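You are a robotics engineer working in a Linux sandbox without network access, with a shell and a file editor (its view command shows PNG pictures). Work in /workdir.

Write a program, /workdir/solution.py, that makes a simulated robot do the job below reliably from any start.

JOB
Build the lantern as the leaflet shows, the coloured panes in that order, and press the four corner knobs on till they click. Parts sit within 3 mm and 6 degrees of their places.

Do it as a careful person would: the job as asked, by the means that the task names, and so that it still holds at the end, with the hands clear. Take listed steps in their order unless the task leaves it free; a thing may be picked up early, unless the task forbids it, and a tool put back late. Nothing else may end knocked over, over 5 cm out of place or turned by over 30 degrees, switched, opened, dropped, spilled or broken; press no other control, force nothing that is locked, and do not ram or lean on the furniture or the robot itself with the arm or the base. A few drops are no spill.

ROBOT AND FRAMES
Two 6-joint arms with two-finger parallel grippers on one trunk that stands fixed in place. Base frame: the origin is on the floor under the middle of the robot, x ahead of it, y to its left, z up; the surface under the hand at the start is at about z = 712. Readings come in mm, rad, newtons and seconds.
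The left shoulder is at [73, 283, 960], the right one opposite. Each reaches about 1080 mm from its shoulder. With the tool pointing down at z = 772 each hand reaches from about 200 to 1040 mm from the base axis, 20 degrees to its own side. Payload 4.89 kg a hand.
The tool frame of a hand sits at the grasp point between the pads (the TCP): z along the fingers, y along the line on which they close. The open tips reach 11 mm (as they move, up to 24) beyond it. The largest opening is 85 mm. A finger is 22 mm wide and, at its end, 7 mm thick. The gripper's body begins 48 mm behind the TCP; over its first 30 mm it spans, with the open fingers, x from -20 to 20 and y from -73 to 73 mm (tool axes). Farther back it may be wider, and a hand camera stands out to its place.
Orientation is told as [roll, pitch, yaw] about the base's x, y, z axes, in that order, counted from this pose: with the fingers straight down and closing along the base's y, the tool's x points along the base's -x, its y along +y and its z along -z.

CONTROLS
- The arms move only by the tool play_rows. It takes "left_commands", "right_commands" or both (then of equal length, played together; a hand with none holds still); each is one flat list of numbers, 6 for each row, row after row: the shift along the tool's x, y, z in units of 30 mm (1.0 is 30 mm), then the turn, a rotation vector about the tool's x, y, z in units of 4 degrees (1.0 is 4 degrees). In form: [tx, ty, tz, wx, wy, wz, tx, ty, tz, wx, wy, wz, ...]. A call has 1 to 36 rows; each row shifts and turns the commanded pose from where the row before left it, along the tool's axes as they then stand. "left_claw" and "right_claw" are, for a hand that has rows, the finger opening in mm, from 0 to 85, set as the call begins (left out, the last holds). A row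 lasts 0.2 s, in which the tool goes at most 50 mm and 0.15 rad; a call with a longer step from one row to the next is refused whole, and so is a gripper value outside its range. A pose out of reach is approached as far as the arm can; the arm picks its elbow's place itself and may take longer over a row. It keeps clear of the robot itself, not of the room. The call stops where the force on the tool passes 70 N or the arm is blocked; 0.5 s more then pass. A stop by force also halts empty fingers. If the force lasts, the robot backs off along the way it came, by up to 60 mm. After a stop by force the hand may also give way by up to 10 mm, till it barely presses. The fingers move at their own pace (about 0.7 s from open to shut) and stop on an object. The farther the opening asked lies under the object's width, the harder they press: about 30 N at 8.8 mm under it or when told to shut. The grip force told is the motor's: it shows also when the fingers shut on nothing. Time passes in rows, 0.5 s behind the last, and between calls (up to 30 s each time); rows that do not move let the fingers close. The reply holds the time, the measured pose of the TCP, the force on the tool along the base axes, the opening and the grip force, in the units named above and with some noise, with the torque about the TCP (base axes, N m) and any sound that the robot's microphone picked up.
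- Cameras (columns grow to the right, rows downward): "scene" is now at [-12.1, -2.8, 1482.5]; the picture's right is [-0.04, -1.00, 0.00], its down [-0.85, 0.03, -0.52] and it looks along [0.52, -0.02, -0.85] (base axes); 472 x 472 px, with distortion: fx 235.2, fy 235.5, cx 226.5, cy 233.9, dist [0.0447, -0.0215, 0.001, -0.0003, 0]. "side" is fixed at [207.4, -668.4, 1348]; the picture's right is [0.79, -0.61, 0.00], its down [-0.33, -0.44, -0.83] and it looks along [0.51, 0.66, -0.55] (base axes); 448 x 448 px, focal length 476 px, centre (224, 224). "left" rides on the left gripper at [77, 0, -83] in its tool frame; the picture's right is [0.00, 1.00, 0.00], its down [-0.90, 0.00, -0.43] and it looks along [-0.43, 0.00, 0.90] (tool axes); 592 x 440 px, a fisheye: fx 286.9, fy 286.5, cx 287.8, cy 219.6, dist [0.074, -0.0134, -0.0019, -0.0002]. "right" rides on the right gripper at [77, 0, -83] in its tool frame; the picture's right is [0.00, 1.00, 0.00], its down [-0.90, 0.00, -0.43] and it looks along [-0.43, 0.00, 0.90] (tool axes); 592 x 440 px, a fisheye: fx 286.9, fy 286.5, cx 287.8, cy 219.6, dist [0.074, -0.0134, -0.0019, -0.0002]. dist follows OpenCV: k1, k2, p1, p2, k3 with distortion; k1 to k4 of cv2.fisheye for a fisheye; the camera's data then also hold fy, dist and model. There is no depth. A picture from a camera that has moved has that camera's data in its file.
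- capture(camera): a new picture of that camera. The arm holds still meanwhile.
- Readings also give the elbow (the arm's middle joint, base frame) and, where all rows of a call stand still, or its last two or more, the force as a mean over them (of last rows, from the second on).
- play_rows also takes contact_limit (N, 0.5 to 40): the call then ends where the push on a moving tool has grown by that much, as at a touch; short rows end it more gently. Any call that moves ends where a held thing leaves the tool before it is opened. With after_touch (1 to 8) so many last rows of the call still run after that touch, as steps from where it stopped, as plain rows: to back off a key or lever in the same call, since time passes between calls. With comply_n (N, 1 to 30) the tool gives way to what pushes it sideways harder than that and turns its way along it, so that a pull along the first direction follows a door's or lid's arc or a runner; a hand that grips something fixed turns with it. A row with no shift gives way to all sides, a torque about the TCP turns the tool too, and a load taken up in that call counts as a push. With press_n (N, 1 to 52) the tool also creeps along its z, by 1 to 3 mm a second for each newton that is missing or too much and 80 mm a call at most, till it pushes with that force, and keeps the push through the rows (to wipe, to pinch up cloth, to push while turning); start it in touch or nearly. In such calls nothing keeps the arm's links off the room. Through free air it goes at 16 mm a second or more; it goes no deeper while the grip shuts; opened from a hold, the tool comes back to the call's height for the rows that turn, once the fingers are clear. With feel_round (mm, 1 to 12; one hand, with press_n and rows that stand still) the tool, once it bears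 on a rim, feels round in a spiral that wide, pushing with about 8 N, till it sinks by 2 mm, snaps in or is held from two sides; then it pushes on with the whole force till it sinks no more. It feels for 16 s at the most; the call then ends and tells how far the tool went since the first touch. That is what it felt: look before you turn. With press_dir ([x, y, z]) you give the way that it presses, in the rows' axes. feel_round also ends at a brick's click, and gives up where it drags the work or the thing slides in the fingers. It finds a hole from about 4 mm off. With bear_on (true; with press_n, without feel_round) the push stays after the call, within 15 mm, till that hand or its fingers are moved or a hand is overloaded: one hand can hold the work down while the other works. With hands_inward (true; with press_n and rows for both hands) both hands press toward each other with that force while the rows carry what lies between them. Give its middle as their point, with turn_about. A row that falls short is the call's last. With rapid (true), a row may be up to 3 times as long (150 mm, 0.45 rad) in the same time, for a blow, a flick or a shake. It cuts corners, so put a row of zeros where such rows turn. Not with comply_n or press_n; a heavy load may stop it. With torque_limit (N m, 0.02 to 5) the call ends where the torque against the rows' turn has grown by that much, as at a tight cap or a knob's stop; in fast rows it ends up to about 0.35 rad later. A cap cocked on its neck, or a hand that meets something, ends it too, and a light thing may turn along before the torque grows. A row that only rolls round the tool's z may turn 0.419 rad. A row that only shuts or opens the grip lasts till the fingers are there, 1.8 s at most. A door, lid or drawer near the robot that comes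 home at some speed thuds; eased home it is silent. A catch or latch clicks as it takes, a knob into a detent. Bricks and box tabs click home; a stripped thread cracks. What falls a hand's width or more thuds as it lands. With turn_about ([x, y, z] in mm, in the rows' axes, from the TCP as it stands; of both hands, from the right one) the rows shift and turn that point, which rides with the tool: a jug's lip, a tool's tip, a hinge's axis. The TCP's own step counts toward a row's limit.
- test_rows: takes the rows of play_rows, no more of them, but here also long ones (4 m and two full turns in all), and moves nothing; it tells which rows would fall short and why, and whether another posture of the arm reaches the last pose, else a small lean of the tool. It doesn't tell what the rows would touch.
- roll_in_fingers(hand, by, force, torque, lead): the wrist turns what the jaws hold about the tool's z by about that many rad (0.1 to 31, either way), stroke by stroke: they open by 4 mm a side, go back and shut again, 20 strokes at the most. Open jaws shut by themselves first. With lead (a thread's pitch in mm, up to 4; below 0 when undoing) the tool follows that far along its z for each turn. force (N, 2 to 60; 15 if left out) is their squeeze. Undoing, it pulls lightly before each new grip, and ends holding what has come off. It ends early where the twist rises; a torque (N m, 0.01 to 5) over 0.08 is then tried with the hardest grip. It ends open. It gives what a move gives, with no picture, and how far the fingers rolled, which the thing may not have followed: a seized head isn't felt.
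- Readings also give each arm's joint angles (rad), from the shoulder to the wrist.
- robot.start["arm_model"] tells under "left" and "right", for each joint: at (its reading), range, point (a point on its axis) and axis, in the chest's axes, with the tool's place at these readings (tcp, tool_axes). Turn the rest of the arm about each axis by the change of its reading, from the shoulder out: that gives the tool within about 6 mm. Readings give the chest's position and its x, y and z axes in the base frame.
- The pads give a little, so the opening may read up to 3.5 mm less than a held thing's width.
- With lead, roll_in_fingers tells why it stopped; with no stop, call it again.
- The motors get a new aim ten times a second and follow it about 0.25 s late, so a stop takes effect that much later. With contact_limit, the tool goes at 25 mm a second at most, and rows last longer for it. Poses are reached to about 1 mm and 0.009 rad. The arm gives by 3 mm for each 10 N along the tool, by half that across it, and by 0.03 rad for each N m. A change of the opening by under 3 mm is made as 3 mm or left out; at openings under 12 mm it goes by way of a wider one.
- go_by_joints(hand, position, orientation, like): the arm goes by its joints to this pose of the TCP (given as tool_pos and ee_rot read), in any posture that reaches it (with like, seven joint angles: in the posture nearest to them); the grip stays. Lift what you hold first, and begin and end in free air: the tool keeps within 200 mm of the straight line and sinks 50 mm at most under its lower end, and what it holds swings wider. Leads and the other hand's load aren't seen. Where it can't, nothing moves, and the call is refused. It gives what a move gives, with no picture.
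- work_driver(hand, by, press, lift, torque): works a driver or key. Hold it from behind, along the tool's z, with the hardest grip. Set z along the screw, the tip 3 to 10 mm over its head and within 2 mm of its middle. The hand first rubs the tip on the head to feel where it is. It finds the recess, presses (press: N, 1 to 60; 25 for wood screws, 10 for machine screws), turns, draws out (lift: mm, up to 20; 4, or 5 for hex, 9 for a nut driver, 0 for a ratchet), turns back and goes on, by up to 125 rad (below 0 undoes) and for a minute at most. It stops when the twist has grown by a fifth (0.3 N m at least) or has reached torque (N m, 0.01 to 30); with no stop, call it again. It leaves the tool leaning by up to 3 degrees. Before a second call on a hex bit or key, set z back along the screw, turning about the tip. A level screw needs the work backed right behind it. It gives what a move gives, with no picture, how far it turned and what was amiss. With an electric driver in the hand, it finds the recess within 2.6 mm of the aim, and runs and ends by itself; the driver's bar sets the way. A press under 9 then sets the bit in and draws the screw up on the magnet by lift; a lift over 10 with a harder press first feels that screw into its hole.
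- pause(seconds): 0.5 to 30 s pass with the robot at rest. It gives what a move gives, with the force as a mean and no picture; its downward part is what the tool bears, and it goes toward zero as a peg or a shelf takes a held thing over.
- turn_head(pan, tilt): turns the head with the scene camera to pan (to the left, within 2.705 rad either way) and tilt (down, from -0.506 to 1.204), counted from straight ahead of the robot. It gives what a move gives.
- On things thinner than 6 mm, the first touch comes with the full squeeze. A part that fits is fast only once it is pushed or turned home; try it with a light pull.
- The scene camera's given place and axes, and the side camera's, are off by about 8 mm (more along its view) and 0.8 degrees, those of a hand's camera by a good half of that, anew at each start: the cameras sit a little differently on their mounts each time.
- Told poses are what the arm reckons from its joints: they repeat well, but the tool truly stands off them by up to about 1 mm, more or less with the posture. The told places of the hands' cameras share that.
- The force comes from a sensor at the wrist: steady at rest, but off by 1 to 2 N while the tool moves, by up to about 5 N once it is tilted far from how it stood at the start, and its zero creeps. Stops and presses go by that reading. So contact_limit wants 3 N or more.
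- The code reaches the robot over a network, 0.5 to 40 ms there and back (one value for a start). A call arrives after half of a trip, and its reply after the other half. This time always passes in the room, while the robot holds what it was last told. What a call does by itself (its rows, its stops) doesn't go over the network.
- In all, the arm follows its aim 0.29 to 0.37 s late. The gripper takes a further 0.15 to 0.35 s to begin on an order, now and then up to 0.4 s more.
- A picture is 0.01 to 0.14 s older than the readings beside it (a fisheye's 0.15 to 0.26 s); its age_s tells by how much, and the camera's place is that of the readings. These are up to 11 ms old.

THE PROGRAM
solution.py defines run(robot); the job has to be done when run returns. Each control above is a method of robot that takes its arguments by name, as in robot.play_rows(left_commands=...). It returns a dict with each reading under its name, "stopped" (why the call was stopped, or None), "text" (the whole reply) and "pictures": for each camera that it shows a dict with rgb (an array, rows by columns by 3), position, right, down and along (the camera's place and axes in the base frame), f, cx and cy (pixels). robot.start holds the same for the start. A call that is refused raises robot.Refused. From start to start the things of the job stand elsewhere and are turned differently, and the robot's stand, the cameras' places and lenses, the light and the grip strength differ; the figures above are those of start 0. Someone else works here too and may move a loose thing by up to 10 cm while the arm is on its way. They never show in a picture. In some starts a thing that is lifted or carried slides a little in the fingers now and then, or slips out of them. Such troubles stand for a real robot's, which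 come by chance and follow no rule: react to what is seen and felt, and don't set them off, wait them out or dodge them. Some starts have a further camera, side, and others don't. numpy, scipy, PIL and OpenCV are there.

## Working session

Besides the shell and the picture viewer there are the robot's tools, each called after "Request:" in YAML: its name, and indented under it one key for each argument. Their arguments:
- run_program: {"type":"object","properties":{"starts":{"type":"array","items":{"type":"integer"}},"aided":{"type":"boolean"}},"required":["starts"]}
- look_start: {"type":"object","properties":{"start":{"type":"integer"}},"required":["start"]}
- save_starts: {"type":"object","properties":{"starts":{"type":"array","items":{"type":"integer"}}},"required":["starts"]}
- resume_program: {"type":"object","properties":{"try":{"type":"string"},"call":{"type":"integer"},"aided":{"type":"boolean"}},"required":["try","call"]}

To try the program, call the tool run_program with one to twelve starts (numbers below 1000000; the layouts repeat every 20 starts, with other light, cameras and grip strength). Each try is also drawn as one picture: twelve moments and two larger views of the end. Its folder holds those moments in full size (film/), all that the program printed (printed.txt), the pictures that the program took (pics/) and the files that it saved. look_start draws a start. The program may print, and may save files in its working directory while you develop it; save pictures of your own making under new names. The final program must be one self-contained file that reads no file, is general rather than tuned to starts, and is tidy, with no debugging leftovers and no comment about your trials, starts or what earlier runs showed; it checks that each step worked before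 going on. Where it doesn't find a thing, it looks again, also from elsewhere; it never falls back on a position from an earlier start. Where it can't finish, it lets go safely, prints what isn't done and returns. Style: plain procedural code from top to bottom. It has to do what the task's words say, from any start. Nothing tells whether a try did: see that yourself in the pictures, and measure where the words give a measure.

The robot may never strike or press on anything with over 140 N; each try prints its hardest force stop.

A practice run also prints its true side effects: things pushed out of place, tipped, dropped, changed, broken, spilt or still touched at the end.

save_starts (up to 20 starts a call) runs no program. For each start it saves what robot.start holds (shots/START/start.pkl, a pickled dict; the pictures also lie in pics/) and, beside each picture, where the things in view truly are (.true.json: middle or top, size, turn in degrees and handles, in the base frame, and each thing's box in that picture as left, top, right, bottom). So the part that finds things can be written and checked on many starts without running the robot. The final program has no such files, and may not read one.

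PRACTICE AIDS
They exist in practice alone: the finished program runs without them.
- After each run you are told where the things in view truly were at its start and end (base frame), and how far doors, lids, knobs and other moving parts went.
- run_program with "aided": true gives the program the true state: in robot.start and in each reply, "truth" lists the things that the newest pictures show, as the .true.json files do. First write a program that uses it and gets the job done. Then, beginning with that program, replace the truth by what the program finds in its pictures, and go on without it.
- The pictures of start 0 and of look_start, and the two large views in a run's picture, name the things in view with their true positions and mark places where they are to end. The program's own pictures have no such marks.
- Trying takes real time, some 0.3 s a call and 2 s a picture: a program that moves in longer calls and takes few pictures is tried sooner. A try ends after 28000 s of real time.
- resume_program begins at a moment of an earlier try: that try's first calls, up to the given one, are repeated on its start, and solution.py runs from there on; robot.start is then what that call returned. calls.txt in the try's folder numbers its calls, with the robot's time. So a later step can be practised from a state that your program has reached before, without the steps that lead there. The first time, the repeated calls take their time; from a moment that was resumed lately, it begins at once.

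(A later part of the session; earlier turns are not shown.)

View /workdir/view/a.png

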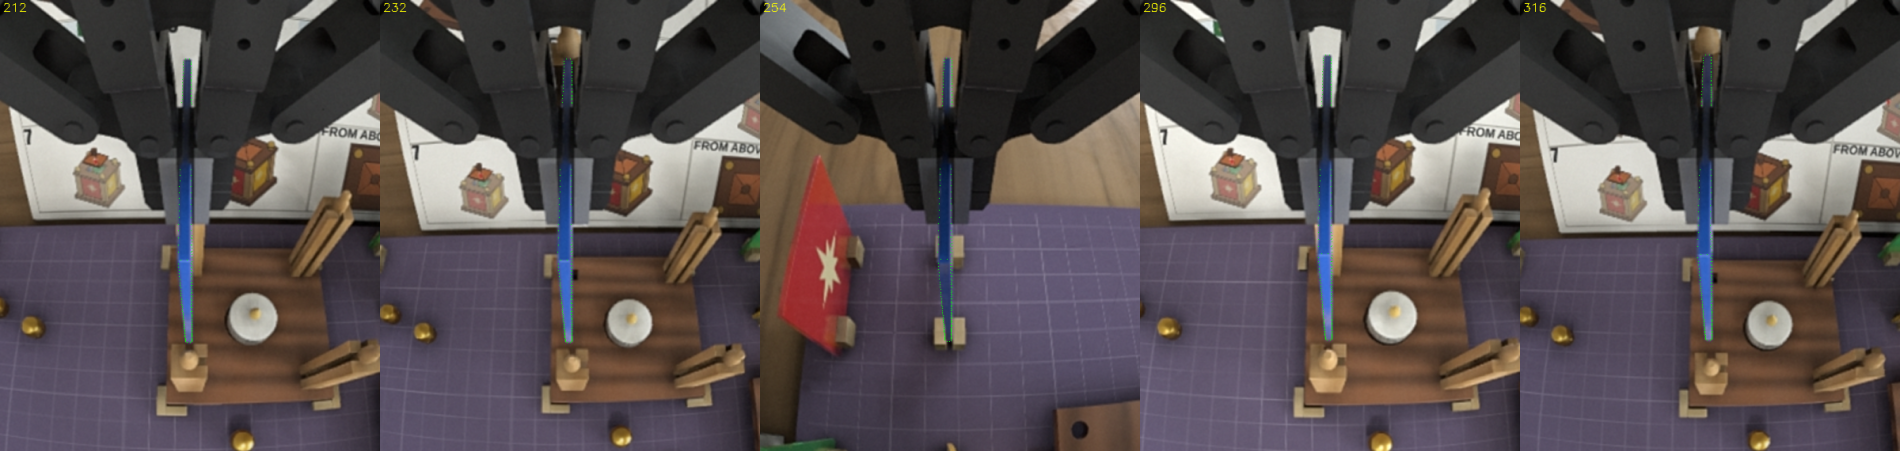

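```bash
cd /workdir; ls; ls src dev; wc -l src/*.py; ls runs | tail -5
```

```text
__pycache__
dev
pics
runs
shots
solution.py
src
start0
truth_list.py
view
dev:
build.sh
col1.py
col2.py
corr0_left.npy
corr0_right.npy
devlib.py
droptest.py
ed.py
exp1.py
exp2.py
exp20.py
exp3.py
exp4.py
exp5.py
exp6.py
exp7.py
exp8.py
explib.py
f.sh
final.py
final_v1.py
final_v2.py
final_v3.py
final_v4.py
hook.py
inject.py
mc.py
mont.py
mounts.pkl
mounts2.pkl
o1.py
o10.py
o11.py
o12.py
o13.py
o14.py
o15.py
o16.py
o17.py
o18.py
o19.py
o2.py
o20.py
o21.py
o22.py
o23.py
o24.py
o25.py
o26.py
o27.py
o28.py
o29.py
o3.py
o30.py
o31.py
o4.py
o5.py
o6.py
o7.py
o8.py
o9.py
off.py
probes.py
replay.py
resume.sh
resume2.sh
resume3.sh
src_v4
sum.py
t1.py
t2.py
t3.py
t4.py
t5.py
vis.py

src:
10_head.py
20_shapes.py
30_camera.py
40_motion.py
50_find.py
55_plan.py
60_survey.py
70_handle.py
80_steps.py
   111 src/10_head.py
   232 src/20_shapes.py
   268 src/30_camera.py
   104 src/40_motion.py
   382 src/50_find.py
   222 src/55_plan.py
   170 src/60_survey.py
   600 src/70_handle.py
   114 src/80_steps.py
  2203 total
056_start139
062_start132
063_start136
063_start138
063_start5026
```

```bash
cd /workdir; cat src/10_head.py src/40_motion.py src/80_steps.py
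```

```text
"""Builds the lantern kit in the leaflet's order: posts, tea light, panes, top frame, knobs, roof.

Parts are found by colour in the hand cameras' pictures and measured by fitting their edges.
Each one is taken, measured again in the fingers together with its seat, eased in by touch and
checked. Lengths are in mm, angles in degrees, and poses are 4 x 4 matrices in the base frame.
"""
import itertools
from collections import Counter, namedtuple
from functools import lru_cache
from types import SimpleNamespace

import cv2
import numpy as np
from scipy.optimize import least_squares, linear_sum_assignment
from scipy.spatial import ConvexHull, cKDTree
from scipy.spatial.transform import Rotation

HANDS = ("left", "right")
TABLE_Z = 712.0
BOARD_Z = TABLE_Z + 6.0
UP_HIGH = BOARD_Z + 85          # a loose part whose middle is higher than this lies on top of the lantern
TOOL_DOWN = np.diag([-1.0, 1.0, -1.0, 1.0])
ROW_UNITS = np.array([30.0] * 3 + [np.radians(4)] * 3)
WRIST_TO_TOOL, WRIST_OFFSET, WRIST_LINK = 242.0, 134.0, 100.0
WRIST_ROLL = 155.0              # usable turn of the last joint, either way
MAX_STRETCH = 795.0             # shoulder to wrist with the elbow still well bent
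SHOULDER_ROOM = 285.0           # a wrist stays this far from either shoulder's upright axis
TRUNK_ROOM = 210.0              # and this far ahead of the trunk's
MOUNT_SPREAD = np.r_[4.0, 4.0, 7.0, np.radians([1.0, 1.0, 1.0])]

world = SimpleNamespace()


class Unfinished(Exception):
    """A step that cannot be completed."""


# ---------------------------------------------------------------- poses

def pose(position=(0, 0, 0), yaw=0.0, pitch=0.0, roll=0.0):
    matrix = np.eye(4)
    matrix[:3, :3] = Rotation.from_euler("xyz", [roll, pitch, yaw], degrees=True).as_matrix()
    matrix[:3, 3] = position
    return matrix


def small_move(step):
    """The pose for a shift and a rotation vector in radians."""
    matrix = np.eye(4)
    matrix[:3, :3] = Rotation.from_rotvec(step[3:]).as_matrix()
    matrix[:3, 3] = step[:3]
    return matrix


def step_between(a, b):
    """Shift and rotation vector from pose a to pose b, in the axes of a."""
    change = inverse(a) @ b
    return np.r_[change[:3, 3], Rotation.from_matrix(change[:3, :3]).as_rotvec()]


def inverse(matrix):
    return np.linalg.inv(matrix)


def carry(matrix, points):
    return np.asarray(points, float) @ matrix[:3, :3].T + matrix[:3, 3]


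def carry_each(matrices, points):
    return points @ matrices[:, :3, :3].transpose(0, 2, 1) + matrices[:, None, :3, 3]


def shifted(matrix, x=0.0, y=0.0, z=0.0):
    result = matrix.copy()
    result[:3, 3] += (x, y, z)
    return result


def at_height(matrix, z):
    return shifted(matrix, z=z - matrix[2, 3])


def unit(vectors):
    return vectors / (np.linalg.norm(vectors, axis=-1, keepdims=True) + 1e-12)


def wrap(angle, period=360.0):
    return (angle + period / 2) % period - period / 2


def yaw_of(matrix):
    return np.degrees(np.arctan2(-matrix[0, 1], matrix[1, 1]))


def tilt_of(matrix):
    return np.degrees(np.arccos(np.clip(matrix[2, 2], -1, 1)))


def apart(a, b):
    """Level distance between two poses."""
    return float(np.hypot(*(a[:2, 3] - b[:2, 3])))


def upright(matrix):
    return pose(matrix[:3, 3], yaw_of(matrix))


def turns_of(matrix, turns):
    return [matrix @ pose(yaw=turn) for turn in turns]


# ---------------------------------------------------------------- moving the arms

def tool_of(hand):
    """The measured pose of a hand."""
    roll, pitch, yaw = np.degrees(world.reply[hand + "_ee_rot"])
    return pose(world.reply[hand + "_tool_pos"], yaw, pitch, roll) @ TOOL_DOWN


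def width_of(hand):
    return world.reply[hand + "_width"]


def force_on(hand):
    return np.array(world.reply.get(hand + "_mean force", world.reply[hand + "_ft_force"]), float)


def bearing(hand, point):
    """The direction from a hand's shoulder to a point."""
    x, y = np.asarray(point)[:2] - world.shoulder[hand][:2]
    return np.degrees(np.arctan2(y, x))


def wrist_joints(hand, tool):
    """Where the three joints of the wrist lie for a pose, from the hand to the forearm; None if they cannot turn so."""
    wrist = tool[:3, 3] - WRIST_TO_TOOL * tool[:3, 2]
    x, y, _ = wrist - world.shoulder[hand]
    side = 1 if hand == "left" else -1
    heading = np.arctan2(y, x) + side * np.arcsin(min(1, WRIST_OFFSET / np.hypot(x, y)))
    across = np.array([-np.sin(heading), np.cos(heading), 0])
    link = unit(np.cross(tool[:3, 2], across))
    if -tool[:3, 0] @ link < np.cos(np.radians(WRIST_ROLL)) or abs(across @ tool[:3, 2]) > 0.8:
        return None
    return np.cumsum([wrist, -WRIST_LINK * link, side * WRIST_OFFSET * across], axis=0)


def stretch(hand, tool):
    """The distance that upper arm and forearm must span for a pose; infinite if the wrist would meet the robot."""
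    joints = wrist_joints(hand, tool)
    if joints is None or joints[:, 0].min() < TRUNK_ROOM:
        return np.inf
    if any(np.hypot(*(joints[0] - shoulder)[:2]) < SHOULDER_ROOM for shoulder in world.shoulder.values()):
        return np.inf
    return float(np.linalg.norm(joints[-1] - world.shoulder[hand]))


def keeps_falling_short(hand, tool):
    """Whether an arm has more than once failed to reach much the same pose."""
    return sum(apart(tool, missed) < 60 and np.linalg.norm(step_between(tool, missed)[3:]) < np.radians(15)
               for other, missed in world.misses if other == hand) > 1


def path(start, goal, step):
    """Poses along a straight line. The hand turns by way of straight ahead, never round the back."""
    swing = yaw_of(goal) - yaw_of(start)
    lean = step_between(start, pose(yaw=-swing) @ goal)[3:]
    way = goal[:3, 3] - start[:3, 3]
    turn = abs(np.radians(swing)) + np.linalg.norm(lean)
    count = max(1, int(np.ceil(max(np.linalg.norm(way) / step, turn / 0.13))))
    poses = []
    for share in np.linspace(0, 1, count + 1):
        poses.append(pose(yaw=share * swing) @ start @ small_move(np.r_[0, 0, 0, share * lean]))
        poses[-1][:3, 3] = start[:3, 3] + share * way
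    return poses


def move(hand, goal, step=40.0, claw=None, rest=0, **options):
    """Moves a hand in a straight line; tells whether it got there without being stopped."""
    poses = path(world.aim[hand], goal, step)
    rows = [step_between(a, b) / ROW_UNITS for a, b in zip(poses, poses[1:])] + [np.zeros(6)] * rest
    if claw is not None:
        options[hand + "_claw"] = float(claw)
    for chunk in np.array_split(np.array(rows), -(-len(rows) // 36)):
        world.reply = world.robot.play_rows(**{hand + "_commands": chunk.ravel().tolist()}, **options)
        world.sounds += world.reply.get("heard", "") + " "
        if world.reply["stopped"]:
            break
    tool = tool_of(hand)
    miss = step_between(goal, tool)
    turned_short = np.linalg.norm(miss[3:]) > np.radians(1.5)
    arrived = not world.reply["stopped"] and np.linalg.norm(miss[:3]) < 4 and not turned_short
    world.aim[hand] = (tool if turned_short else goal).copy()
    astray = np.abs(tool[:3, 3] - goal[:3, 3]) > 1.0
    world.aim[hand][:3, 3] = np.where(astray, tool[:3, 3], goal[:3, 3])
    return arrived


def go(hand, goal, step=40.0, **options):
    """Moves through free air, and makes up for what a fast move falls short."""
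    arrived = move(hand, goal, step, **options) or (not world.reply["stopped"] and move(hand, goal, 10, rest=2))
    if not arrived: note('MISS', hand, D(goal, tool_of(hand)), world.reply['stopped'])
    if world.reply["stopped"] and "left the tool" not in world.reply["stopped"]:
        world.bumps += 1
        if world.bumps > 2:
            raise Unfinished("an arm keeps meeting something unseen")
    if not arrived and not world.reply["stopped"]:
        world.misses.append((hand, goal))
    return arrived


def set_claw(hand, opening, rest=3):
    move(hand, world.aim[hand], claw=opening, rest=rest)
    return width_of(hand)


# ---------------------------------------------------------------- the leaflet's steps

PANE_SIDES = {"blue pane": 0, "green pane": -90, "yellow pane": 180, "red pane": 90}
FRAME_TOP = POST_HEIGHT + FRAME_HEIGHT


def vacant(seats, name):
    taken = [part.pose for part in built_parts() if part.name == name]
    return [seat for seat in seats if all(apart(the("base").pose @ seat, place) > 20 for place in taken)]


def read_grooves(posts):
    """A close look at some posts from three sides, to see which way their grooves face."""
    posts = [post for post in posts if not post.studied]
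    if not posts:
        return
    middle = np.mean([post.pose[:3, 3] for post in posts], axis=0) + (0, 0, 50)
    hand = nearest_hand(middle)
    views = [view for yaw in (60, 0, -60) if (view := look_at(hand, middle, yaw, 880, 12, yaw, 24))]
    for i, view in enumerate(views): keep(f'groove{i}', view)
    for post in 2 * posts if views else ():
        post.studied = measure_loose(views, post, 5) and turn_to_grooves(views, post)


def next_post(posts):
    """Pairs posts and corners so that all can be reached with the grooves facing inwards; far corners go first."""
    read_grooves(posts)
    for post in posts:
        read_grooves([post])
    seats = vacant([pose((x, y, 0), 90 * quarter) for quarter, (x, y) in enumerate(CORNERS)], "post")
    plans = [[plan(post, [the("base").pose @ seat]) for seat in seats] for post in posts]
    costs = np.array([[option.cost if option else 1e3 for option in row] for row in plans])
    pairs = zip(*linear_sum_assignment(costs))
    _, _, post, seat = min((costs[i, j] == 1e3, 0.1 * posts[i].pose[0, 3] - seats[j][0, 3], i, j) for i, j in pairs)
    return posts[post], [seats[seat]]


def next_knob(knobs):
    """The knob farthest from the robot, while there are still most corners to choose from."""
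    corners = vacant([pose((x, y, FRAME_TOP)) for x, y in CORNERS], "knob")
    seats = [seat for corner in corners for seat in turns_of(corner, ALL_ROUND)]
    return max(knobs, key=lambda knob: knob.pose[0, 3]), seats


def only(seat, turns):
    return lambda parts: (parts[0], turns_of(seat, turns))


STEPS = {
    "post": next_post,
    "light": only(pose((0, 0, -4)), ALL_ROUND),
    **{name: only(pose(yaw=side) @ pose((0, CORNER, 0)), HALVES) for name, side in PANE_SIDES.items()},
    "frame": only(pose((0, 0, POST_HEIGHT)), QUARTERS),
    "knob": next_knob,
    "roof": only(pose((0, 0, FRAME_TOP)), QUARTERS),
}


def left_over():
    return Counter(KIT) - Counter(part.name for part in built_parts())


def build():
    """Always does the first step that is not done. The posts are checked once more before the panes go in."""
    for _ in range(2 * sum(KIT.values())):
        if name := next((name for name in STEPS if name in left_over()), None):
            install(name, STEPS[name])
            mark(name.split()[0])
            if name in ("post", "light") and "post" not in left_over():
                check_posts()


def look_over():
    """A last look at the lantern from both sides. A part that fails to show where it should counts as not built in."""
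    middle, parts = carry(the("base").pose, (0, 0, 80)), built_parts()
    scores = [[] for _ in parts]
    for hand, yaw in zip(HANDS, (-50, 50)):
        if view := look_at(hand, middle, yaw, 930, 15, yaw, 24):
            measure_fixture(view, the("base"))
            for part, seen in zip(parts, scores):
                if len(outline(view, part, world.parts)[0]) > 60:
                    seen.append(match([view], part, world.parts))
    note('final', [(part.name[:4], np.round(seen, 2).tolist()) for part, seen in zip(parts, scores)])
    for part, seen in zip(parts, scores):
        part.built = max(seen, default=1.0) > 0.2


def clear_hands():
    """Sets down what is still held and takes both hands out to the sides."""
    world.bumps = 0
    for part in filter(None, map(held_by, HANDS)):
        put_aside(part, part.grasp)
    for hand in HANDS if parts_named("base") else ():
        park(hand)


def run(robot):
    begin(robot)
    try:
        survey()
        mark('survey')
        build()
        look_over()
    except (Unfinished, robot.Refused) as reason:
        print("Stopped:", reason)
        note('UNFINISHED', reason)
    try:
        clear_hands()
    except (Unfinished, robot.Refused) as reason:
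        print("The hands are not clear:", reason)
    if left_over():
        print("Not built in:", ", ".join(f"{count} x {name}" for name, count in left_over().items()))
    else:
        print("The lantern is built.")
```

```bash
cd /workdir; sed -n 1,330p src/70_handle.py
```

```text
# ---------------------------------------------------------------- measuring

def measure_loose(views, part, reach, any_way_up=False):
    """Measures a part that is not yet built in; tells whether it is really there.

    It is taken to have stayed about where it was, unless the pictures clearly show otherwise.
    A pane may tip over within its rack's play, which from above looks much like a shift.
    """
    starts = similar_poses(part) + (fallen_poses(part.kind, centre_of(part)[:3, 3]) if any_way_up else [])
    racked = part.kind == "pane" and part.holder is not None
    if racked:
        best_pose(views, part, [part.pose], [pose(roll=lean) for lean in spread_of(6, 0.25)], world.parts)
    stayed = refine(views, part) + 0.08, part.pose
    moved = home_in(views, part, starts, reach) - 0.12 * racked, part.pose
    score, part.pose = max(stayed, moved, key=lambda result: result[0])
    note(' loose', part.name, [stayed[0], moved[0]], P(part.pose), tilt_of(part.pose))
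    return score > 0.38 or match(views, part, world.parts) > 0.6


def measure_held(view, part, grasp):
    """Measures how a part sits in the fingers now; tells whether it is still there.

    It is taken to have slid towards the tips at most, unless the picture clearly shows more.
    """
    before, pivot = part.pose, grasp.centre
    give = np.array({"light": (0.7, 0.5, 0.7, 2, 2, 0.1), "knob": (0.3, 0.3, 0.6, 0.7, 0.7, 0.1),
                     "roof": (0.7, 0.5, 0.7, 1.5, 1.5, 3)}.get(part.kind, (0.5, 0.3, 0.6, 0.4, 0.4, 0.4)))
    twists = spread_of(12 if part.kind == "roof" else 0, 2)
    starts = turns_of(before, twists) + turns_of(grasp.first, twists)
    slid = (0,), (0,), 1, 0
    pitches = spread_of(39, 3) if part.kind == "roof" else spread_of(15, 1.5)
    swung = spread_of(4, 1), pitches, 3, 0.25 if part.kind == "knob" else 0.08
    results = []
    for across, swings, slack, handicap in (slid, swung):
        slides = shifts(across, (0,), np.arange(-3, 22, slack / 2))
        moves = np.array([slide @ pose(pitch=swing) for slide in slides for swing in swings])
        best_pose([view], part, starts, pivot @ moves @ inverse(pivot))
        distance = np.linalg.norm(step_between(before @ pivot, part.pose @ pivot)[:3])
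        unmoved = distance < 1.8 and part.kind != "roof" and slack == 1
        fit([view], [loose([part], slack * give, before if unmoved else None, pivot)], spans=(4, 3, 2, 2, 2))
        results.append((match([view], part) - handicap, part.pose))
    score, part.pose = max(results, key=lambda result: result[0])
    score *= min(1.0, tint_share([view], part) / 0.4)
    if score < 0.2:
        part.pose = before
    note(' held', part.name, round(score, 2), [r[0] for r in results], D(inverse(grasp.tool) @ pivot, part.pose @ pivot))
    return width_of(grasp.hand) > grasp.grip.shut + (0.7 if score < 0.4 else 0.3)


def measure_fixture(view, fixture):
    """Measures an empty holder, or the base and all that is built on it in one."""
    before = fixture.pose
    if fixture.built:
        parts, level = built_parts(), at_height(upright(before), BOARD_Z + BASE_HEIGHT - 0.5)
    else:
        parts, level = [fixture], None
        best_pose([view], fixture, [before], shifts(spread_of(4, 1), spread_of(4, 1)), world.parts)
    fit([view], [loose(parts, (1.0, 1.0, 0.7, 0.15, 0.15, 0.4), level)], world.parts, spans=(4, 3, 2, 2))
    note(' lantern', D(before, parts[0].pose), P(parts[0].pose), [round(match([view], part, world.parts), 2) for part in parts])


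# ---------------------------------------------------------------- taking a part

def nudge(hand, x=0.0, y=0.0, z=0.0, step=5.0, **options):
    return move(hand, shifted(world.aim[hand], x, y, z), step, **options)


def line_up(hand, goal, **options):
    """Moves to a pose and takes out what is left sideways, in the whole millimetres that the arm can do."""
    if not move(hand, goal, 5, **options):
        return False
    miss = np.round(goal[:2, 3] - tool_of(hand)[:2, 3])
    return not miss.any() or nudge(hand, *miss)


def hover_over(part, goals):
    """Brings a hand above a part, measures the part from there and returns a grasp that suits it, or None."""
    for _ in range(3):
        grasp, planned_for = plan(part, goals), part.pose
        if grasp is None:
            return None
        note('take', part.name, grasp.hand, round(grasp.cost, 1), P(resting(part) @ grasp.tool @ TOOL_DOWN), '->', P(goals[grasp.goal] @ grasp.tool @ TOOL_DOWN))
        call_up(grasp.hand)
        if not travel(grasp.hand, raised(resting(part) @ grasp.tool, 65), grasp.grip.opening):
            return None
        grasp.views, fallen = [look(grasp.hand)], has_fallen(part)
        keep(part.name + '_h', grasp.views[0])
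        there = measure_loose(grasp.views, part, 8, part.kind == "knob" and not part.studied)
        if not there or has_fallen(part) != fallen:
            return None
        change = step_between(planned_for, part.pose)
        if np.linalg.norm(change[:3]) < 8 and np.linalg.norm(change[3:]) < np.radians(8):
            return grasp
    return None


def straddle(hand, tool):
    """Gets the wide open fingers round a pane that is hardly narrower than they are apart.

    One finger goes down beside it first and pushes it along, while the other comes down over the far edge.
    """
    finger = pose(carry(tool, (0, 42.6, fingertip(85))), yaw_of(tool))

    def stance(aside, lean, up):
        return finger @ pose((0, aside, up), roll=-lean) @ inverse(finger) @ tool

    move(hand, stance(3, 6, 6), 3)
    move(hand, stance(3, 6, -4), 0.8, contact_limit=4)
    floor = carry(tool_of(hand), (0, 42.6, fingertip(85)))[2] - finger[2, 3]
    note('  straddle', floor, force_on(hand))
    for aside, lean in ((-2, 6), (-3, 3), (-4, 1), (-5, 0)):
        move(hand, stance(aside, lean, floor + 0.7), 1, contact_limit=20)
        note('  straddle', D(tool, tool_of(hand)), force_on(hand))
    nudge(hand, z=-2, step=0.5, contact_limit=10)
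    note('  straddle', D(tool, tool_of(hand)), force_on(hand))


def lift_out(part):
    """Lifts a part that was just gripped. A post that leans in a hole is righted first, or it would lift the base."""
    hand, tenon = part.hand, part.pose @ pose((0, 0, 3 - TENON))
    if part.kind == "post" and 4 < tilt_of(tool_of(hand) @ tenon) < 30:
        move(hand, upright(tool_of(hand) @ tenon) @ inverse(tenon), 1, contact_limit=12)
        note('  righted', P(tool_of(hand) @ part.pose), force_on(hand))
    nudge(hand, z=26, step=4)


def take(part, goals):
    """Picks a part up in a way that suits one of the goals; returns the grasp, or None if it was not taken."""
    grasp = hover_over(part, goals)
    if grasp is None:
        return None
    hand, grip = grasp.hand, grasp.grip
    barely_fits = grip.width == grip.opening
    move(hand, raised(resting(part) @ grasp.tool, 62))
    if move(hand, raised(resting(part) @ grasp.tool, 14 if barely_fits else 12), 5, rest=1, contact_limit=8):
        views = grasp.views + [look(hand)]
        keep(part.name + '_g', views[1])
        if (evidence(views[1:], part) > 0.15 and measure_loose(views, part, 3)) or has_fallen(part):
            tool = resting(part) @ grasp.tool
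            if barely_fits:
                straddle(hand, tool)
            else:
                line_up(hand, raised(tool, 6))
                if not move(hand, raised(world.aim[hand], tool[2, 3] - world.aim[hand][2, 3]), 2, contact_limit=6):
                    nudge(hand, z=1)
            x, _, z = carry(inverse(tool_of(hand)), tool[:3, 3])
            width = set_claw(hand, grip.shut, 4)
            note(' gripped', width, world.reply[hand + "_finger_force"], force_on(hand), x, z)
            if abs(width - grip.width + 0.5) < 2.5:
                grasp.origin, grasp.holder = resting(part), part.holder
                if part.holder and part.kind != "frame":
                    part.holder.pose = at_height(grasp.origin, part.holder.pose[2, 3])
                grasp.first = pose((x, 0, z)) @ inverse(grasp.tool)
                part.hand, part.holder, part.pose, part.grasp = hand, None, grasp.first, grasp
                lift_out(part)
                return grasp
            set_claw(hand, grip.opening)
    move(hand, raised(world.aim[hand], 65), 20)
    return None


# ---------------------------------------------------------------- placing a part

# How far above its seat a part begins to enter, and how far off it may be there.
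SEATS = {"post": (TENON, 0.5), "light": (4, 1.2), "pane": (POST_HEIGHT, 0.6), "frame": (16, 1.8), "knob": (7, 0.7),
         "roof": (PLUG, 1.0), "rack": (18, 0.7)}


def offset_from(goal, part):
    """How far a held part is from a goal, along the axes of the base frame."""
    return (tool_of(part.hand) @ part.pose)[:3, 3] - goal[:3, 3]


def bring_over(part, grasp, fixture, seat, entry):
    """Carries a part to just above its seat, measuring both on the way; tells whether it is still held."""
    hand = grasp.hand
    travel(hand, shifted(fixture.pose @ seat @ grasp.tool, z=entry + 34))
    for height in (entry + 14, entry + 4):
        view = look(hand)
        there = measure_held(view, part, grasp)
        keep(part.name + '_a', view)
        if not there:
            return False
        measure_fixture(view, fixture)
        move(hand, shifted(fixture.pose @ seat @ inverse(part.pose), z=height), 5, rest=1, contact_limit=6)
    return True


def feel_in(part, goal, entry, play, tries):
    """Lowers a held part until it has entered its seat, trying the likeliest places round the measured one."""
    hand = part.hand
    errors = np.array(block(spread_of(3.5, 0.14), spread_of(3.5, 0.14), (0,)))
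    along, across = (errors @ tool_of(hand)[:3, :2]).T
    errors, steps = errors[:, :2], np.array(block(range(-5, 6), range(-5, 6), (0,)))[:, :2]
    belief = np.exp(-(along / 0.7) ** 2 - (across / 0.5) ** 2)
    belief += 0.04 * np.exp(-(along / 2.0) ** 2 - (across / 1.2) ** 2)

    def fits(place):
        return np.exp(-(np.abs(errors - place).max(axis=1) / (play + 0.15)) ** 3)

    move(hand, shifted(goal @ inverse(part.pose), z=entry + 2.5), 5, contact_limit=6)
    for _ in range(tries):
        here = offset_from(goal, part)
        step = max(steps, key=lambda step: belief @ fits(here[:2] + step))
        if step.any():
            nudge(hand, *step)
        nudge(hand, z=entry - 5 - here[2], step=0.8, contact_limit=5)
        if entry - 3.5 < offset_from(goal, part)[2] < entry - 0.8:
            note('  half', offset_from(goal, part) - (0, 0, entry))
            nudge(hand, z=entry - 5 - offset_from(goal, part)[2], step=0.8, contact_limit=9)
        reached = offset_from(goal, part)
        note('  probe', step, reached - (0, 0, entry), force_on(hand), D(goal, tool_of(hand) @ part.pose)[3:])
        if reached[2] < entry - 3.2:
            return True
        belief *= 1 - 0.95 * fits(reached[:2])
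        nudge(hand, z=3)
    return False


def slide_home(part, goal):
    """Lowers a part that has entered its seat until it bears; tells whether it is down.

    Where it binds on the last stretch, the hand gives way sideways. Higher up that would lever the posts apart.
    """
    hand = part.hand
    for limit in (8, 10, 14, 18):
        if offset_from(goal, part)[2] > 6:
            nudge(hand, z=4 - offset_from(goal, part)[2], step=3, contact_limit=limit)
        nudge(hand, z=-offset_from(goal, part)[2] - 3.5, step=1, contact_limit=limit - 4)
        note(' seated', offset_from(goal, part), force_on(hand))
        if offset_from(goal, part)[2] < {"pane": 7, "knob": 4.2}.get(part.kind, 2.2):
            return True
        if offset_from(goal, part)[2] > 20:
            break
        push = force_on(hand)[:2]
        nudge(hand, *np.sign(push) * (np.abs(push) > 2.5), z=1)
    return False


def let_go(part, grasp, lost=False):
    """Opens the hand and draws it back. A part that was lost is expected on the ground below."""
    part.pose, part.hand = tool_of(grasp.hand) @ part.pose, None
    if lost:
        part.pose = shifted(part.pose, z=-gap_under(part.kind, part.pose))
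    set_claw(grasp.hand, grasp.grip.opening)
    nudge(grasp.hand, z=50, step=15, rest=1)


def insert(part, grasp, fixture, seat):
    """Brings a held part into its seat on the base or in a holder and lets go; tells whether it got there.

    The hand keeps a part that will not go in.
    """
    entry, play = SEATS[part.kind if fixture.built else fixture.kind]
    for tries in (5, 16):
        if not bring_over(part, grasp, fixture, seat, entry):
            note('LOST', part.name, width_of(grasp.hand))
            let_go(part, grasp, lost=True)
            return False
        goal = fixture.pose @ seat
        if feel_in(part, goal, entry, play, tries) and (slide_home(part, goal) or not fixture.built):
            let_go(part, grasp)
            return True
        nudge(grasp.hand, z=entry + 10 - offset_from(goal, part)[2], step=4)
    return False


def set_down(part, grasp, goal):
    """Lowers a held part onto a place until it touches, and lets go; of a post by degrees, or it would topple."""
    hand = grasp.hand
    travel(hand, shifted(goal @ grasp.tool, z=20))
    held = measure_held(look(hand), part, grasp)
    if held:
        move(hand, shifted(goal @ inverse(part.pose), z=12), 5, contact_limit=4)
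        nudge(hand, z=-26, step=1.2, contact_limit=4)
        for slack in (-5, -2, 1.2) if part.kind == "post" else ():
            set_claw(hand, grasp.grip.width + slack)
    note('  down', offset_from(goal, part), force_on(grasp.hand), tilt_of(tool_of(hand) @ part.pose))
    let_go(part, grasp, lost=not held)


# ---------------------------------------------------------------- parts that have fallen or stand badly

def clear_places(part, attitude):
    """Poses just above the board where a part has room in an attitude, turned any way; roomy and handy ones first."""
    heights = height_maps(part)[1]
    rings = [np.array(circle(radius, 1, count=40)) for radius in range(1, 100, 7)]
    spots = carry(world.board, block(range(-115, 60, 25), range(-325, 326, 25), (0,)))
    rooms = np.array([7 * sum(itertools.takewhile(bool, (headroom(heights, spot + ring) > 0 for ring in rings)))
                      for spot in spots])
    chosen = []
    for index in np.argsort(0.12 * np.hypot(spots[:, 0] - 540, spots[:, 1]) - rooms, kind="stable"):
        if rooms[index] > 20 and all(np.linalg.norm(spots[index] - other) > 60 for other in chosen):
            chosen.append(spots[index])
    places = [rested(part.kind, spot, pose(yaw=heading) @ attitude)
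              for spot in chosen[:6] for heading in range(0, 360, 30)]
    outlines = [carry(place, part_points(part.kind)) for place in places]
    return [shifted(place, z=7) for place, points in zip(places, outlines)
            if headroom(heights, points) > -1 and inside_board(points).min() > 5]


def tipped_to(part, angle):
    """A part's attitude after it is tipped the shortest way to an angle from upright."""
    heading = np.degrees(np.arctan2(part.pose[1, 2], part.pose[0, 2]))
    return pose(pitch=angle - tilt_of(part.pose)) @ pose(yaw=-heading) @ part.pose


def move_to(part, places):
    """Takes a part and sets it down at one of some places."""
    if grasp := take(part, places):
        set_down(part, grasp, places[grasp.goal])


def relay(part, places, goals):
    """Carries a part to one of some places from which it can go on to one of its goals; tells whether there is one."""
    ways = pickups(part)
    for place in places if ways else ():
        if plan(part, [place], ways):
            known, part.pose = part.pose, shifted(place, z=-7)
            onward = plan(part, goals)
            part.pose = known
            if onward:
                note('relay', part.name, P(place))
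                move_to(part, [place])
                return True
    return False


def small_parts():
    return [part for part in world.parts if part.kind in ("knob", "light", "roof") and not part.built]
```

```bash
cd /workdir; sed -n 330,600p src/70_handle.py
```

```text
    return [part for part in world.parts if part.kind in ("knob", "light", "roof") and not part.built]


def clear_away(part):
    """Moves a part to a clear place just as it lies; tells whether it can be taken there."""
    places = clear_places(part, part.pose)
    if not plan(part, places):
        return False
    note('room', part.name)
    move_to(part, places)
    look_again(part)
    return True


def make_room(part):
    """Moves a small loose part that lies close beside a part out of the way; tells whether there is one."""
    others = sorted(small_parts(), key=lambda other: apart(other.pose, centre_of(part)))
    return any(other is not part and apart(other.pose, centre_of(part)) < 80 and clear_away(other) for other in others)


def ways_out(points, heights):
    """Level shifts along which nothing is in the way of a part's points, those to the least crowded places first."""
    crowding = cv2.GaussianBlur(np.minimum(heights - TABLE_Z, 110), (0, 0), 15)

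    def snags(way):
        return np.sum(under(heights, points + way) > points[:, 2] + 2)

    ways = [way for length in (15, 30, 55) for way in np.array(circle(length, 0, count=16))
            if max(snags(share * way) for share in (0.25, 0.5, 0.75, 1)) <= snags(0) + 0.01 * len(points)]
    return sorted(ways, key=lambda way: under(crowding, points + way).mean() + world.random.normal(0, 2))


def pushing_poses(points, way, heights):
    """Poses of a hand whose shut fingertips stand on the ground just behind a part's points, to push them some way."""
    ahead, pads = pose(points.mean(axis=0), np.degrees(np.arctan2(way[1], way[0]))), np.vstack(gripper_solids(0)[:2])
    along, aside, _ = carry(inverse(ahead), points).T
    for lane in np.ptp(aside) * np.array([0, 0.15, -0.15]):
        in_lane = np.abs(aside - lane) < 12
        rear = along[in_lane].min()
        highest = 0.75 * points[in_lane & (along < rear + 12), 2].max() + 0.25 * points[:, 2].min()
        for turn, lean in itertools.product(QUARTERS, (0, 15, -15, 30, -30)):
            tips = pose(carry(ahead, (rear - 16, lane, 0)), yaw_of(ahead) + turn, lean)
            tool = tips @ TOOL_DOWN @ pose((0, 0, -fingertip(0)))
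            tool = shifted(tool, z=1 - headroom(heights, carry(tool, pads)))
            if carry(tool, pads)[:, 2].min() < highest:
                yield tool


def shove(part):
    """Pushes a part that no grasp reaches towards more room, with the shut fingertips; tells whether it can."""
    maps, all_maps, fist = height_maps(part), height_maps(), hand_points(0)
    points = carry(part.pose, part_points(part.kind))
    for way in ways_out(points, maps[0]):
        stroke = way + 7 * unit(way)
        options = []
        for tool, hand in itertools.product(pushing_poses(points, way, maps[0]), HANDS):
            cost = effort(hand, tool, fist, all_maps, 50)
            cost += sum(effort(hand, shifted(tool, *share * stroke), fist, maps, 50) for share in (0.3, 0.6, 1))
            if cost < np.inf:
                options.append((cost, hand, tool))
        if options:
            _, hand, tool = min(options, key=lambda option: option[0])
            note('shove', part.name, hand, way, P(tool @ TOOL_DOWN))
            call_up(hand)
            if travel(hand, shifted(tool, z=20), 0):
                nudge(hand, z=-24, step=1.5, contact_limit=4)
                move(hand, shifted(tool_of(hand), z=0.4))
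                nudge(hand, *stroke, step=3, contact_limit=10)
                note('  shoved', D(tool, tool_of(hand)), force_on(hand))
                nudge(hand, *-5 * unit(way))
                nudge(hand, z=40, step=10)
                part.pose = shifted(part.pose, *way)
            return True
    return False


def will_be_hemmed_in(part):
    """Whether a hand could hardly get at a part any more beside the finished lantern."""
    known, lantern = world.parts, new_part("frame", shifted(the("base").pose, z=POST_HEIGHT + KNOB[-1][1]))
    world.parts = [other for other in known if other.kind not in ("post", "pane", "frame")] + [lantern]
    hemmed_in = apart(part.pose, lantern.pose) < 170 and len(pickups(part)) < 6
    world.parts = known
    return hemmed_in


def put_back(part, grasp):
    """Stands a held pane in a free rack, and sets any other part, or a pane that no rack takes, on the board."""
    racks = [grasp.holder] if grasp.holder else free_holders("pane")
    if part.kind == "pane" and racks:
        insert(part, grasp, racks[0], np.eye(4))
    if part.hand:
        put_aside(part, grasp)


def put_aside(part, grasp):
    """Sets a held part down on the board just as it is held."""
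    maps, points = height_maps(), hand_points(grasp.grip.opening)
    places = clear_places(part, tool_of(grasp.hand) @ part.pose) + [grasp.origin]
    set_down(part, grasp, min(places, key=lambda place: effort(grasp.hand, place @ grasp.tool, points, maps, 50)))


def right_up(part):
    """Stands a fallen part up, or else lays it where and how that can be done next; tells whether there is a way."""
    if part.kind == "pane":
        seats = turns_of(np.eye(4), HALVES) + turns_of(pose((0, 0, PANE_HEIGHT), roll=180), HALVES)
        choices = list(itertools.product(free_holders("pane"), seats))
        goals = [rack.pose @ seat for rack, seat in choices]
        if plan(part, goals):
            grasp = take(part, goals)
            if grasp and not insert(part, grasp, *choices[grasp.goal]) and part.hand:
                put_aside(part, grasp)
            return True
    else:
        for angle in {"post": (0,), "roof": (0, 18, 35)}.get(part.kind, (0, 18)):
            goals = clear_places(part, tipped_to(part, angle))
            if plan(part, goals):
                move_to(part, goals)
                return True
    if relay(part, clear_places(part, tipped_to(part, TIPPED[part.kind][0][0])), goals):
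        return True
    if relay(part, clear_places(part, part.pose), clear_places(part, tipped_to(part, 86))):
        return True
    note('NOWAY', part.name, P(part.pose))
    return make_room(part) or shove(part)


# ---------------------------------------------------------------- building a part in

def sits_right(hand, part, seat):
    """Whether a part that was let go is seen on its seat, from the hand's place or from two more.

    If it is not, finds out where it is.
    """
    base, let_go_at, views = the("base"), part.pose, []
    middle = carry(base.pose @ seat, np.mean(LOOKS[part.kind].core, axis=0))
    for swing in (None, 60, -60):
        view = look(hand) if swing is None else look_at(hand, middle, bearing(hand, middle) + swing, 930, ahead=24)
        if view:
            views.append(view)
            if swing is not None:
                measure_fixture(view, base)
            part.pose, part.built = base.pose @ seat, True
            fit([view], [loose([part], (1, 1, 1, 1, 1, 2))], world.parts)
            score, miss = evidence([view], part), step_between(base.pose @ seat, part.pose)
            note(' check', part.name, round(score, 2), D(base.pose @ seat, part.pose))
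            keep(part.name + '_c', view)
            part.pose, part.built = base.pose @ seat, score > 0.4 and np.linalg.norm(miss[:3]) < 2.5
            if part.built:
                return True
    part.pose = let_go_at
    if not measure_loose(views, part, 9):
        look_again(part)
    return False


def stands_true(view, post):
    """Whether a picture shows a built post upright in its hole."""
    seat = post.pose
    fit([view], [loose([post], (1, 1, 1, 1, 1, 2))], world.parts)
    ends = (0, 0, 0), (0, 0, POST_HEIGHT)
    score, miss = evidence([view], post), np.linalg.norm(carry(post.pose, ends) - carry(seat, ends), axis=1).max()
    note('  stands', P(seat)[:2], score, miss)
    post.pose = seat
    return score > 0.5 and miss < 3.5


def find_strayed(views, post):
    """Looks for a post that is not seen upright in its hole, first leaning in it; one that has moved is loose."""
    seat = post.pose
    starts = [seat] + [seat @ pose((0, 0, lean / 2), heading, lean) @ pose(yaw=-heading)
                       for lean in (5, 10, 15, 20) for heading in range(0, 360, 20)]
    score = home_in(views, post, starts, 3)
    note('STRAYED', score, P(seat), P(post.pose))
    post.built = score > 0.3 and tilt_of(post.pose) < 5 and np.linalg.norm(step_between(seat, post.pose)[:3]) < 4
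    if post.built:
        post.pose = seat
    elif score < 0.45:
        look_again(post)


def check_posts():
    """Makes sure, from up to three sides, that the posts still stand."""
    base, views = the("base"), []
    doubted = [part for part in built_parts() if part.kind == "post"]
    hand, middle = min(HANDS, key=lambda hand: apart(world.aim[hand], base.pose)), carry(base.pose, (0, 0, 60))
    for swing in (0, 60, -60):
        if doubted and (view := look_at(hand, middle, bearing(hand, middle) + swing, 930, ahead=24)):
            views.append(view)
            keep('posts', view)
            measure_fixture(view, base)
            doubted = [post for post in doubted if not stands_true(view, post)]
    for post in doubted if views else ():
        find_strayed(views, post)


def has_clicked():
    return world.sounds.rfind("snap") > world.sounds.rfind("pop")


def press_knob(knob):
    """Presses a knob down with the shut fingertips, harder and harder; tells whether it clicked."""
    top = carry(knob.pose, (0, 0, KNOB[-1][1]))
    stances = [(hand, pose(top, bearing(hand, top), -lean) @ TOOL_DOWN @ pose((0, 0, -fingertip(0))))
               for lean in (0, 8, 16) for hand in sorted(HANDS, key=lambda hand: apart(world.aim[hand], knob.pose))]
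    hand, tool = min(stances, key=lambda stance: max(MAX_STRETCH, stretch(stance[0], shifted(stance[1], z=25))))
    call_up(hand)
    for _ in range(2):
        if travel(hand, shifted(tool, z=25), 0):
            line_up(hand, shifted(tool, z=7), rest=2, contact_limit=8)
            nudge(hand, z=-12, step=1, contact_limit=4)
            for force in (12, 20, 28, 36, 44, 52):
                nudge(hand, rest=5, press_n=force, press_dir=(-tool[2, :3]).tolist())
                note('  press', force, tool_of(hand)[:3, 3] - tool[:3, 3], force_on(hand))
                if has_clicked():
                    break
            nudge(hand, z=25, step=8)
        if has_clicked():
            return True
    return False


def feels_wrong(part, grasp):
    """Whether a knob that was taken to stand is too narrow or too wide in the fingers for that."""
    return part.kind == "knob" and world.setbacks < 6 and abs(width_of(grasp.hand) - grasp.grip.width + 0.4) > 0.8


def build_in(part, seats):
    """Takes an upright part to one of some seats; tells whether it sits there, or else finds out where it is."""
    goals, world.sounds = [the("base").pose @ seat for seat in seats], ""
    if not plan(part, goals):
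        relayed = part.kind != "pane" and relay(part, clear_places(part, tipped_to(part, 0)), goals)
        if relayed or not make_room(part):
            if world.setbacks and not (relayed or part.holder):
                shove(part)
            look_again(part)
        return False
    grasp = take(part, goals)
    if grasp and not feels_wrong(part, grasp) and insert(part, grasp, the("base"), seats[grasp.goal]):
        part.built = sits_right(grasp.hand, part, seats[grasp.goal]) and (part.kind != "knob" or press_knob(part))
        return part.built
    if part.hand:
        put_back(part, grasp)
    look_again(part)
    return False


def spare_parts(name):
    return [part for part in parts_named(name) if not part.built]


def install(name, choose):
    """Builds in one part of a name; `choose` names a part and its seats, as poses in the frame of the base."""
    world.misses = []
    for part in filter(will_be_hemmed_in, small_parts() if spare_parts("frame") else ()):
        clear_away(part)
    for attempt in range(20):
        world.setbacks = max(0, attempt - 3)
        if not spare_parts(name):
            search(name)
        if not spare_parts(name):
            raise Unfinished(f"no {name} is to be seen")
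        standing = [part for part in spare_parts(name) if not has_fallen(part)]
        fallen = next((part for part in filter(has_fallen, spare_parts(name)) if right_up(part) or not standing), None)
        if fallen:
            look_again(fallen)
        elif build_in(*choose(standing)):
            return
        note('AGAIN', name)
    raise Unfinished(f"a {name} would not go into its place")
```

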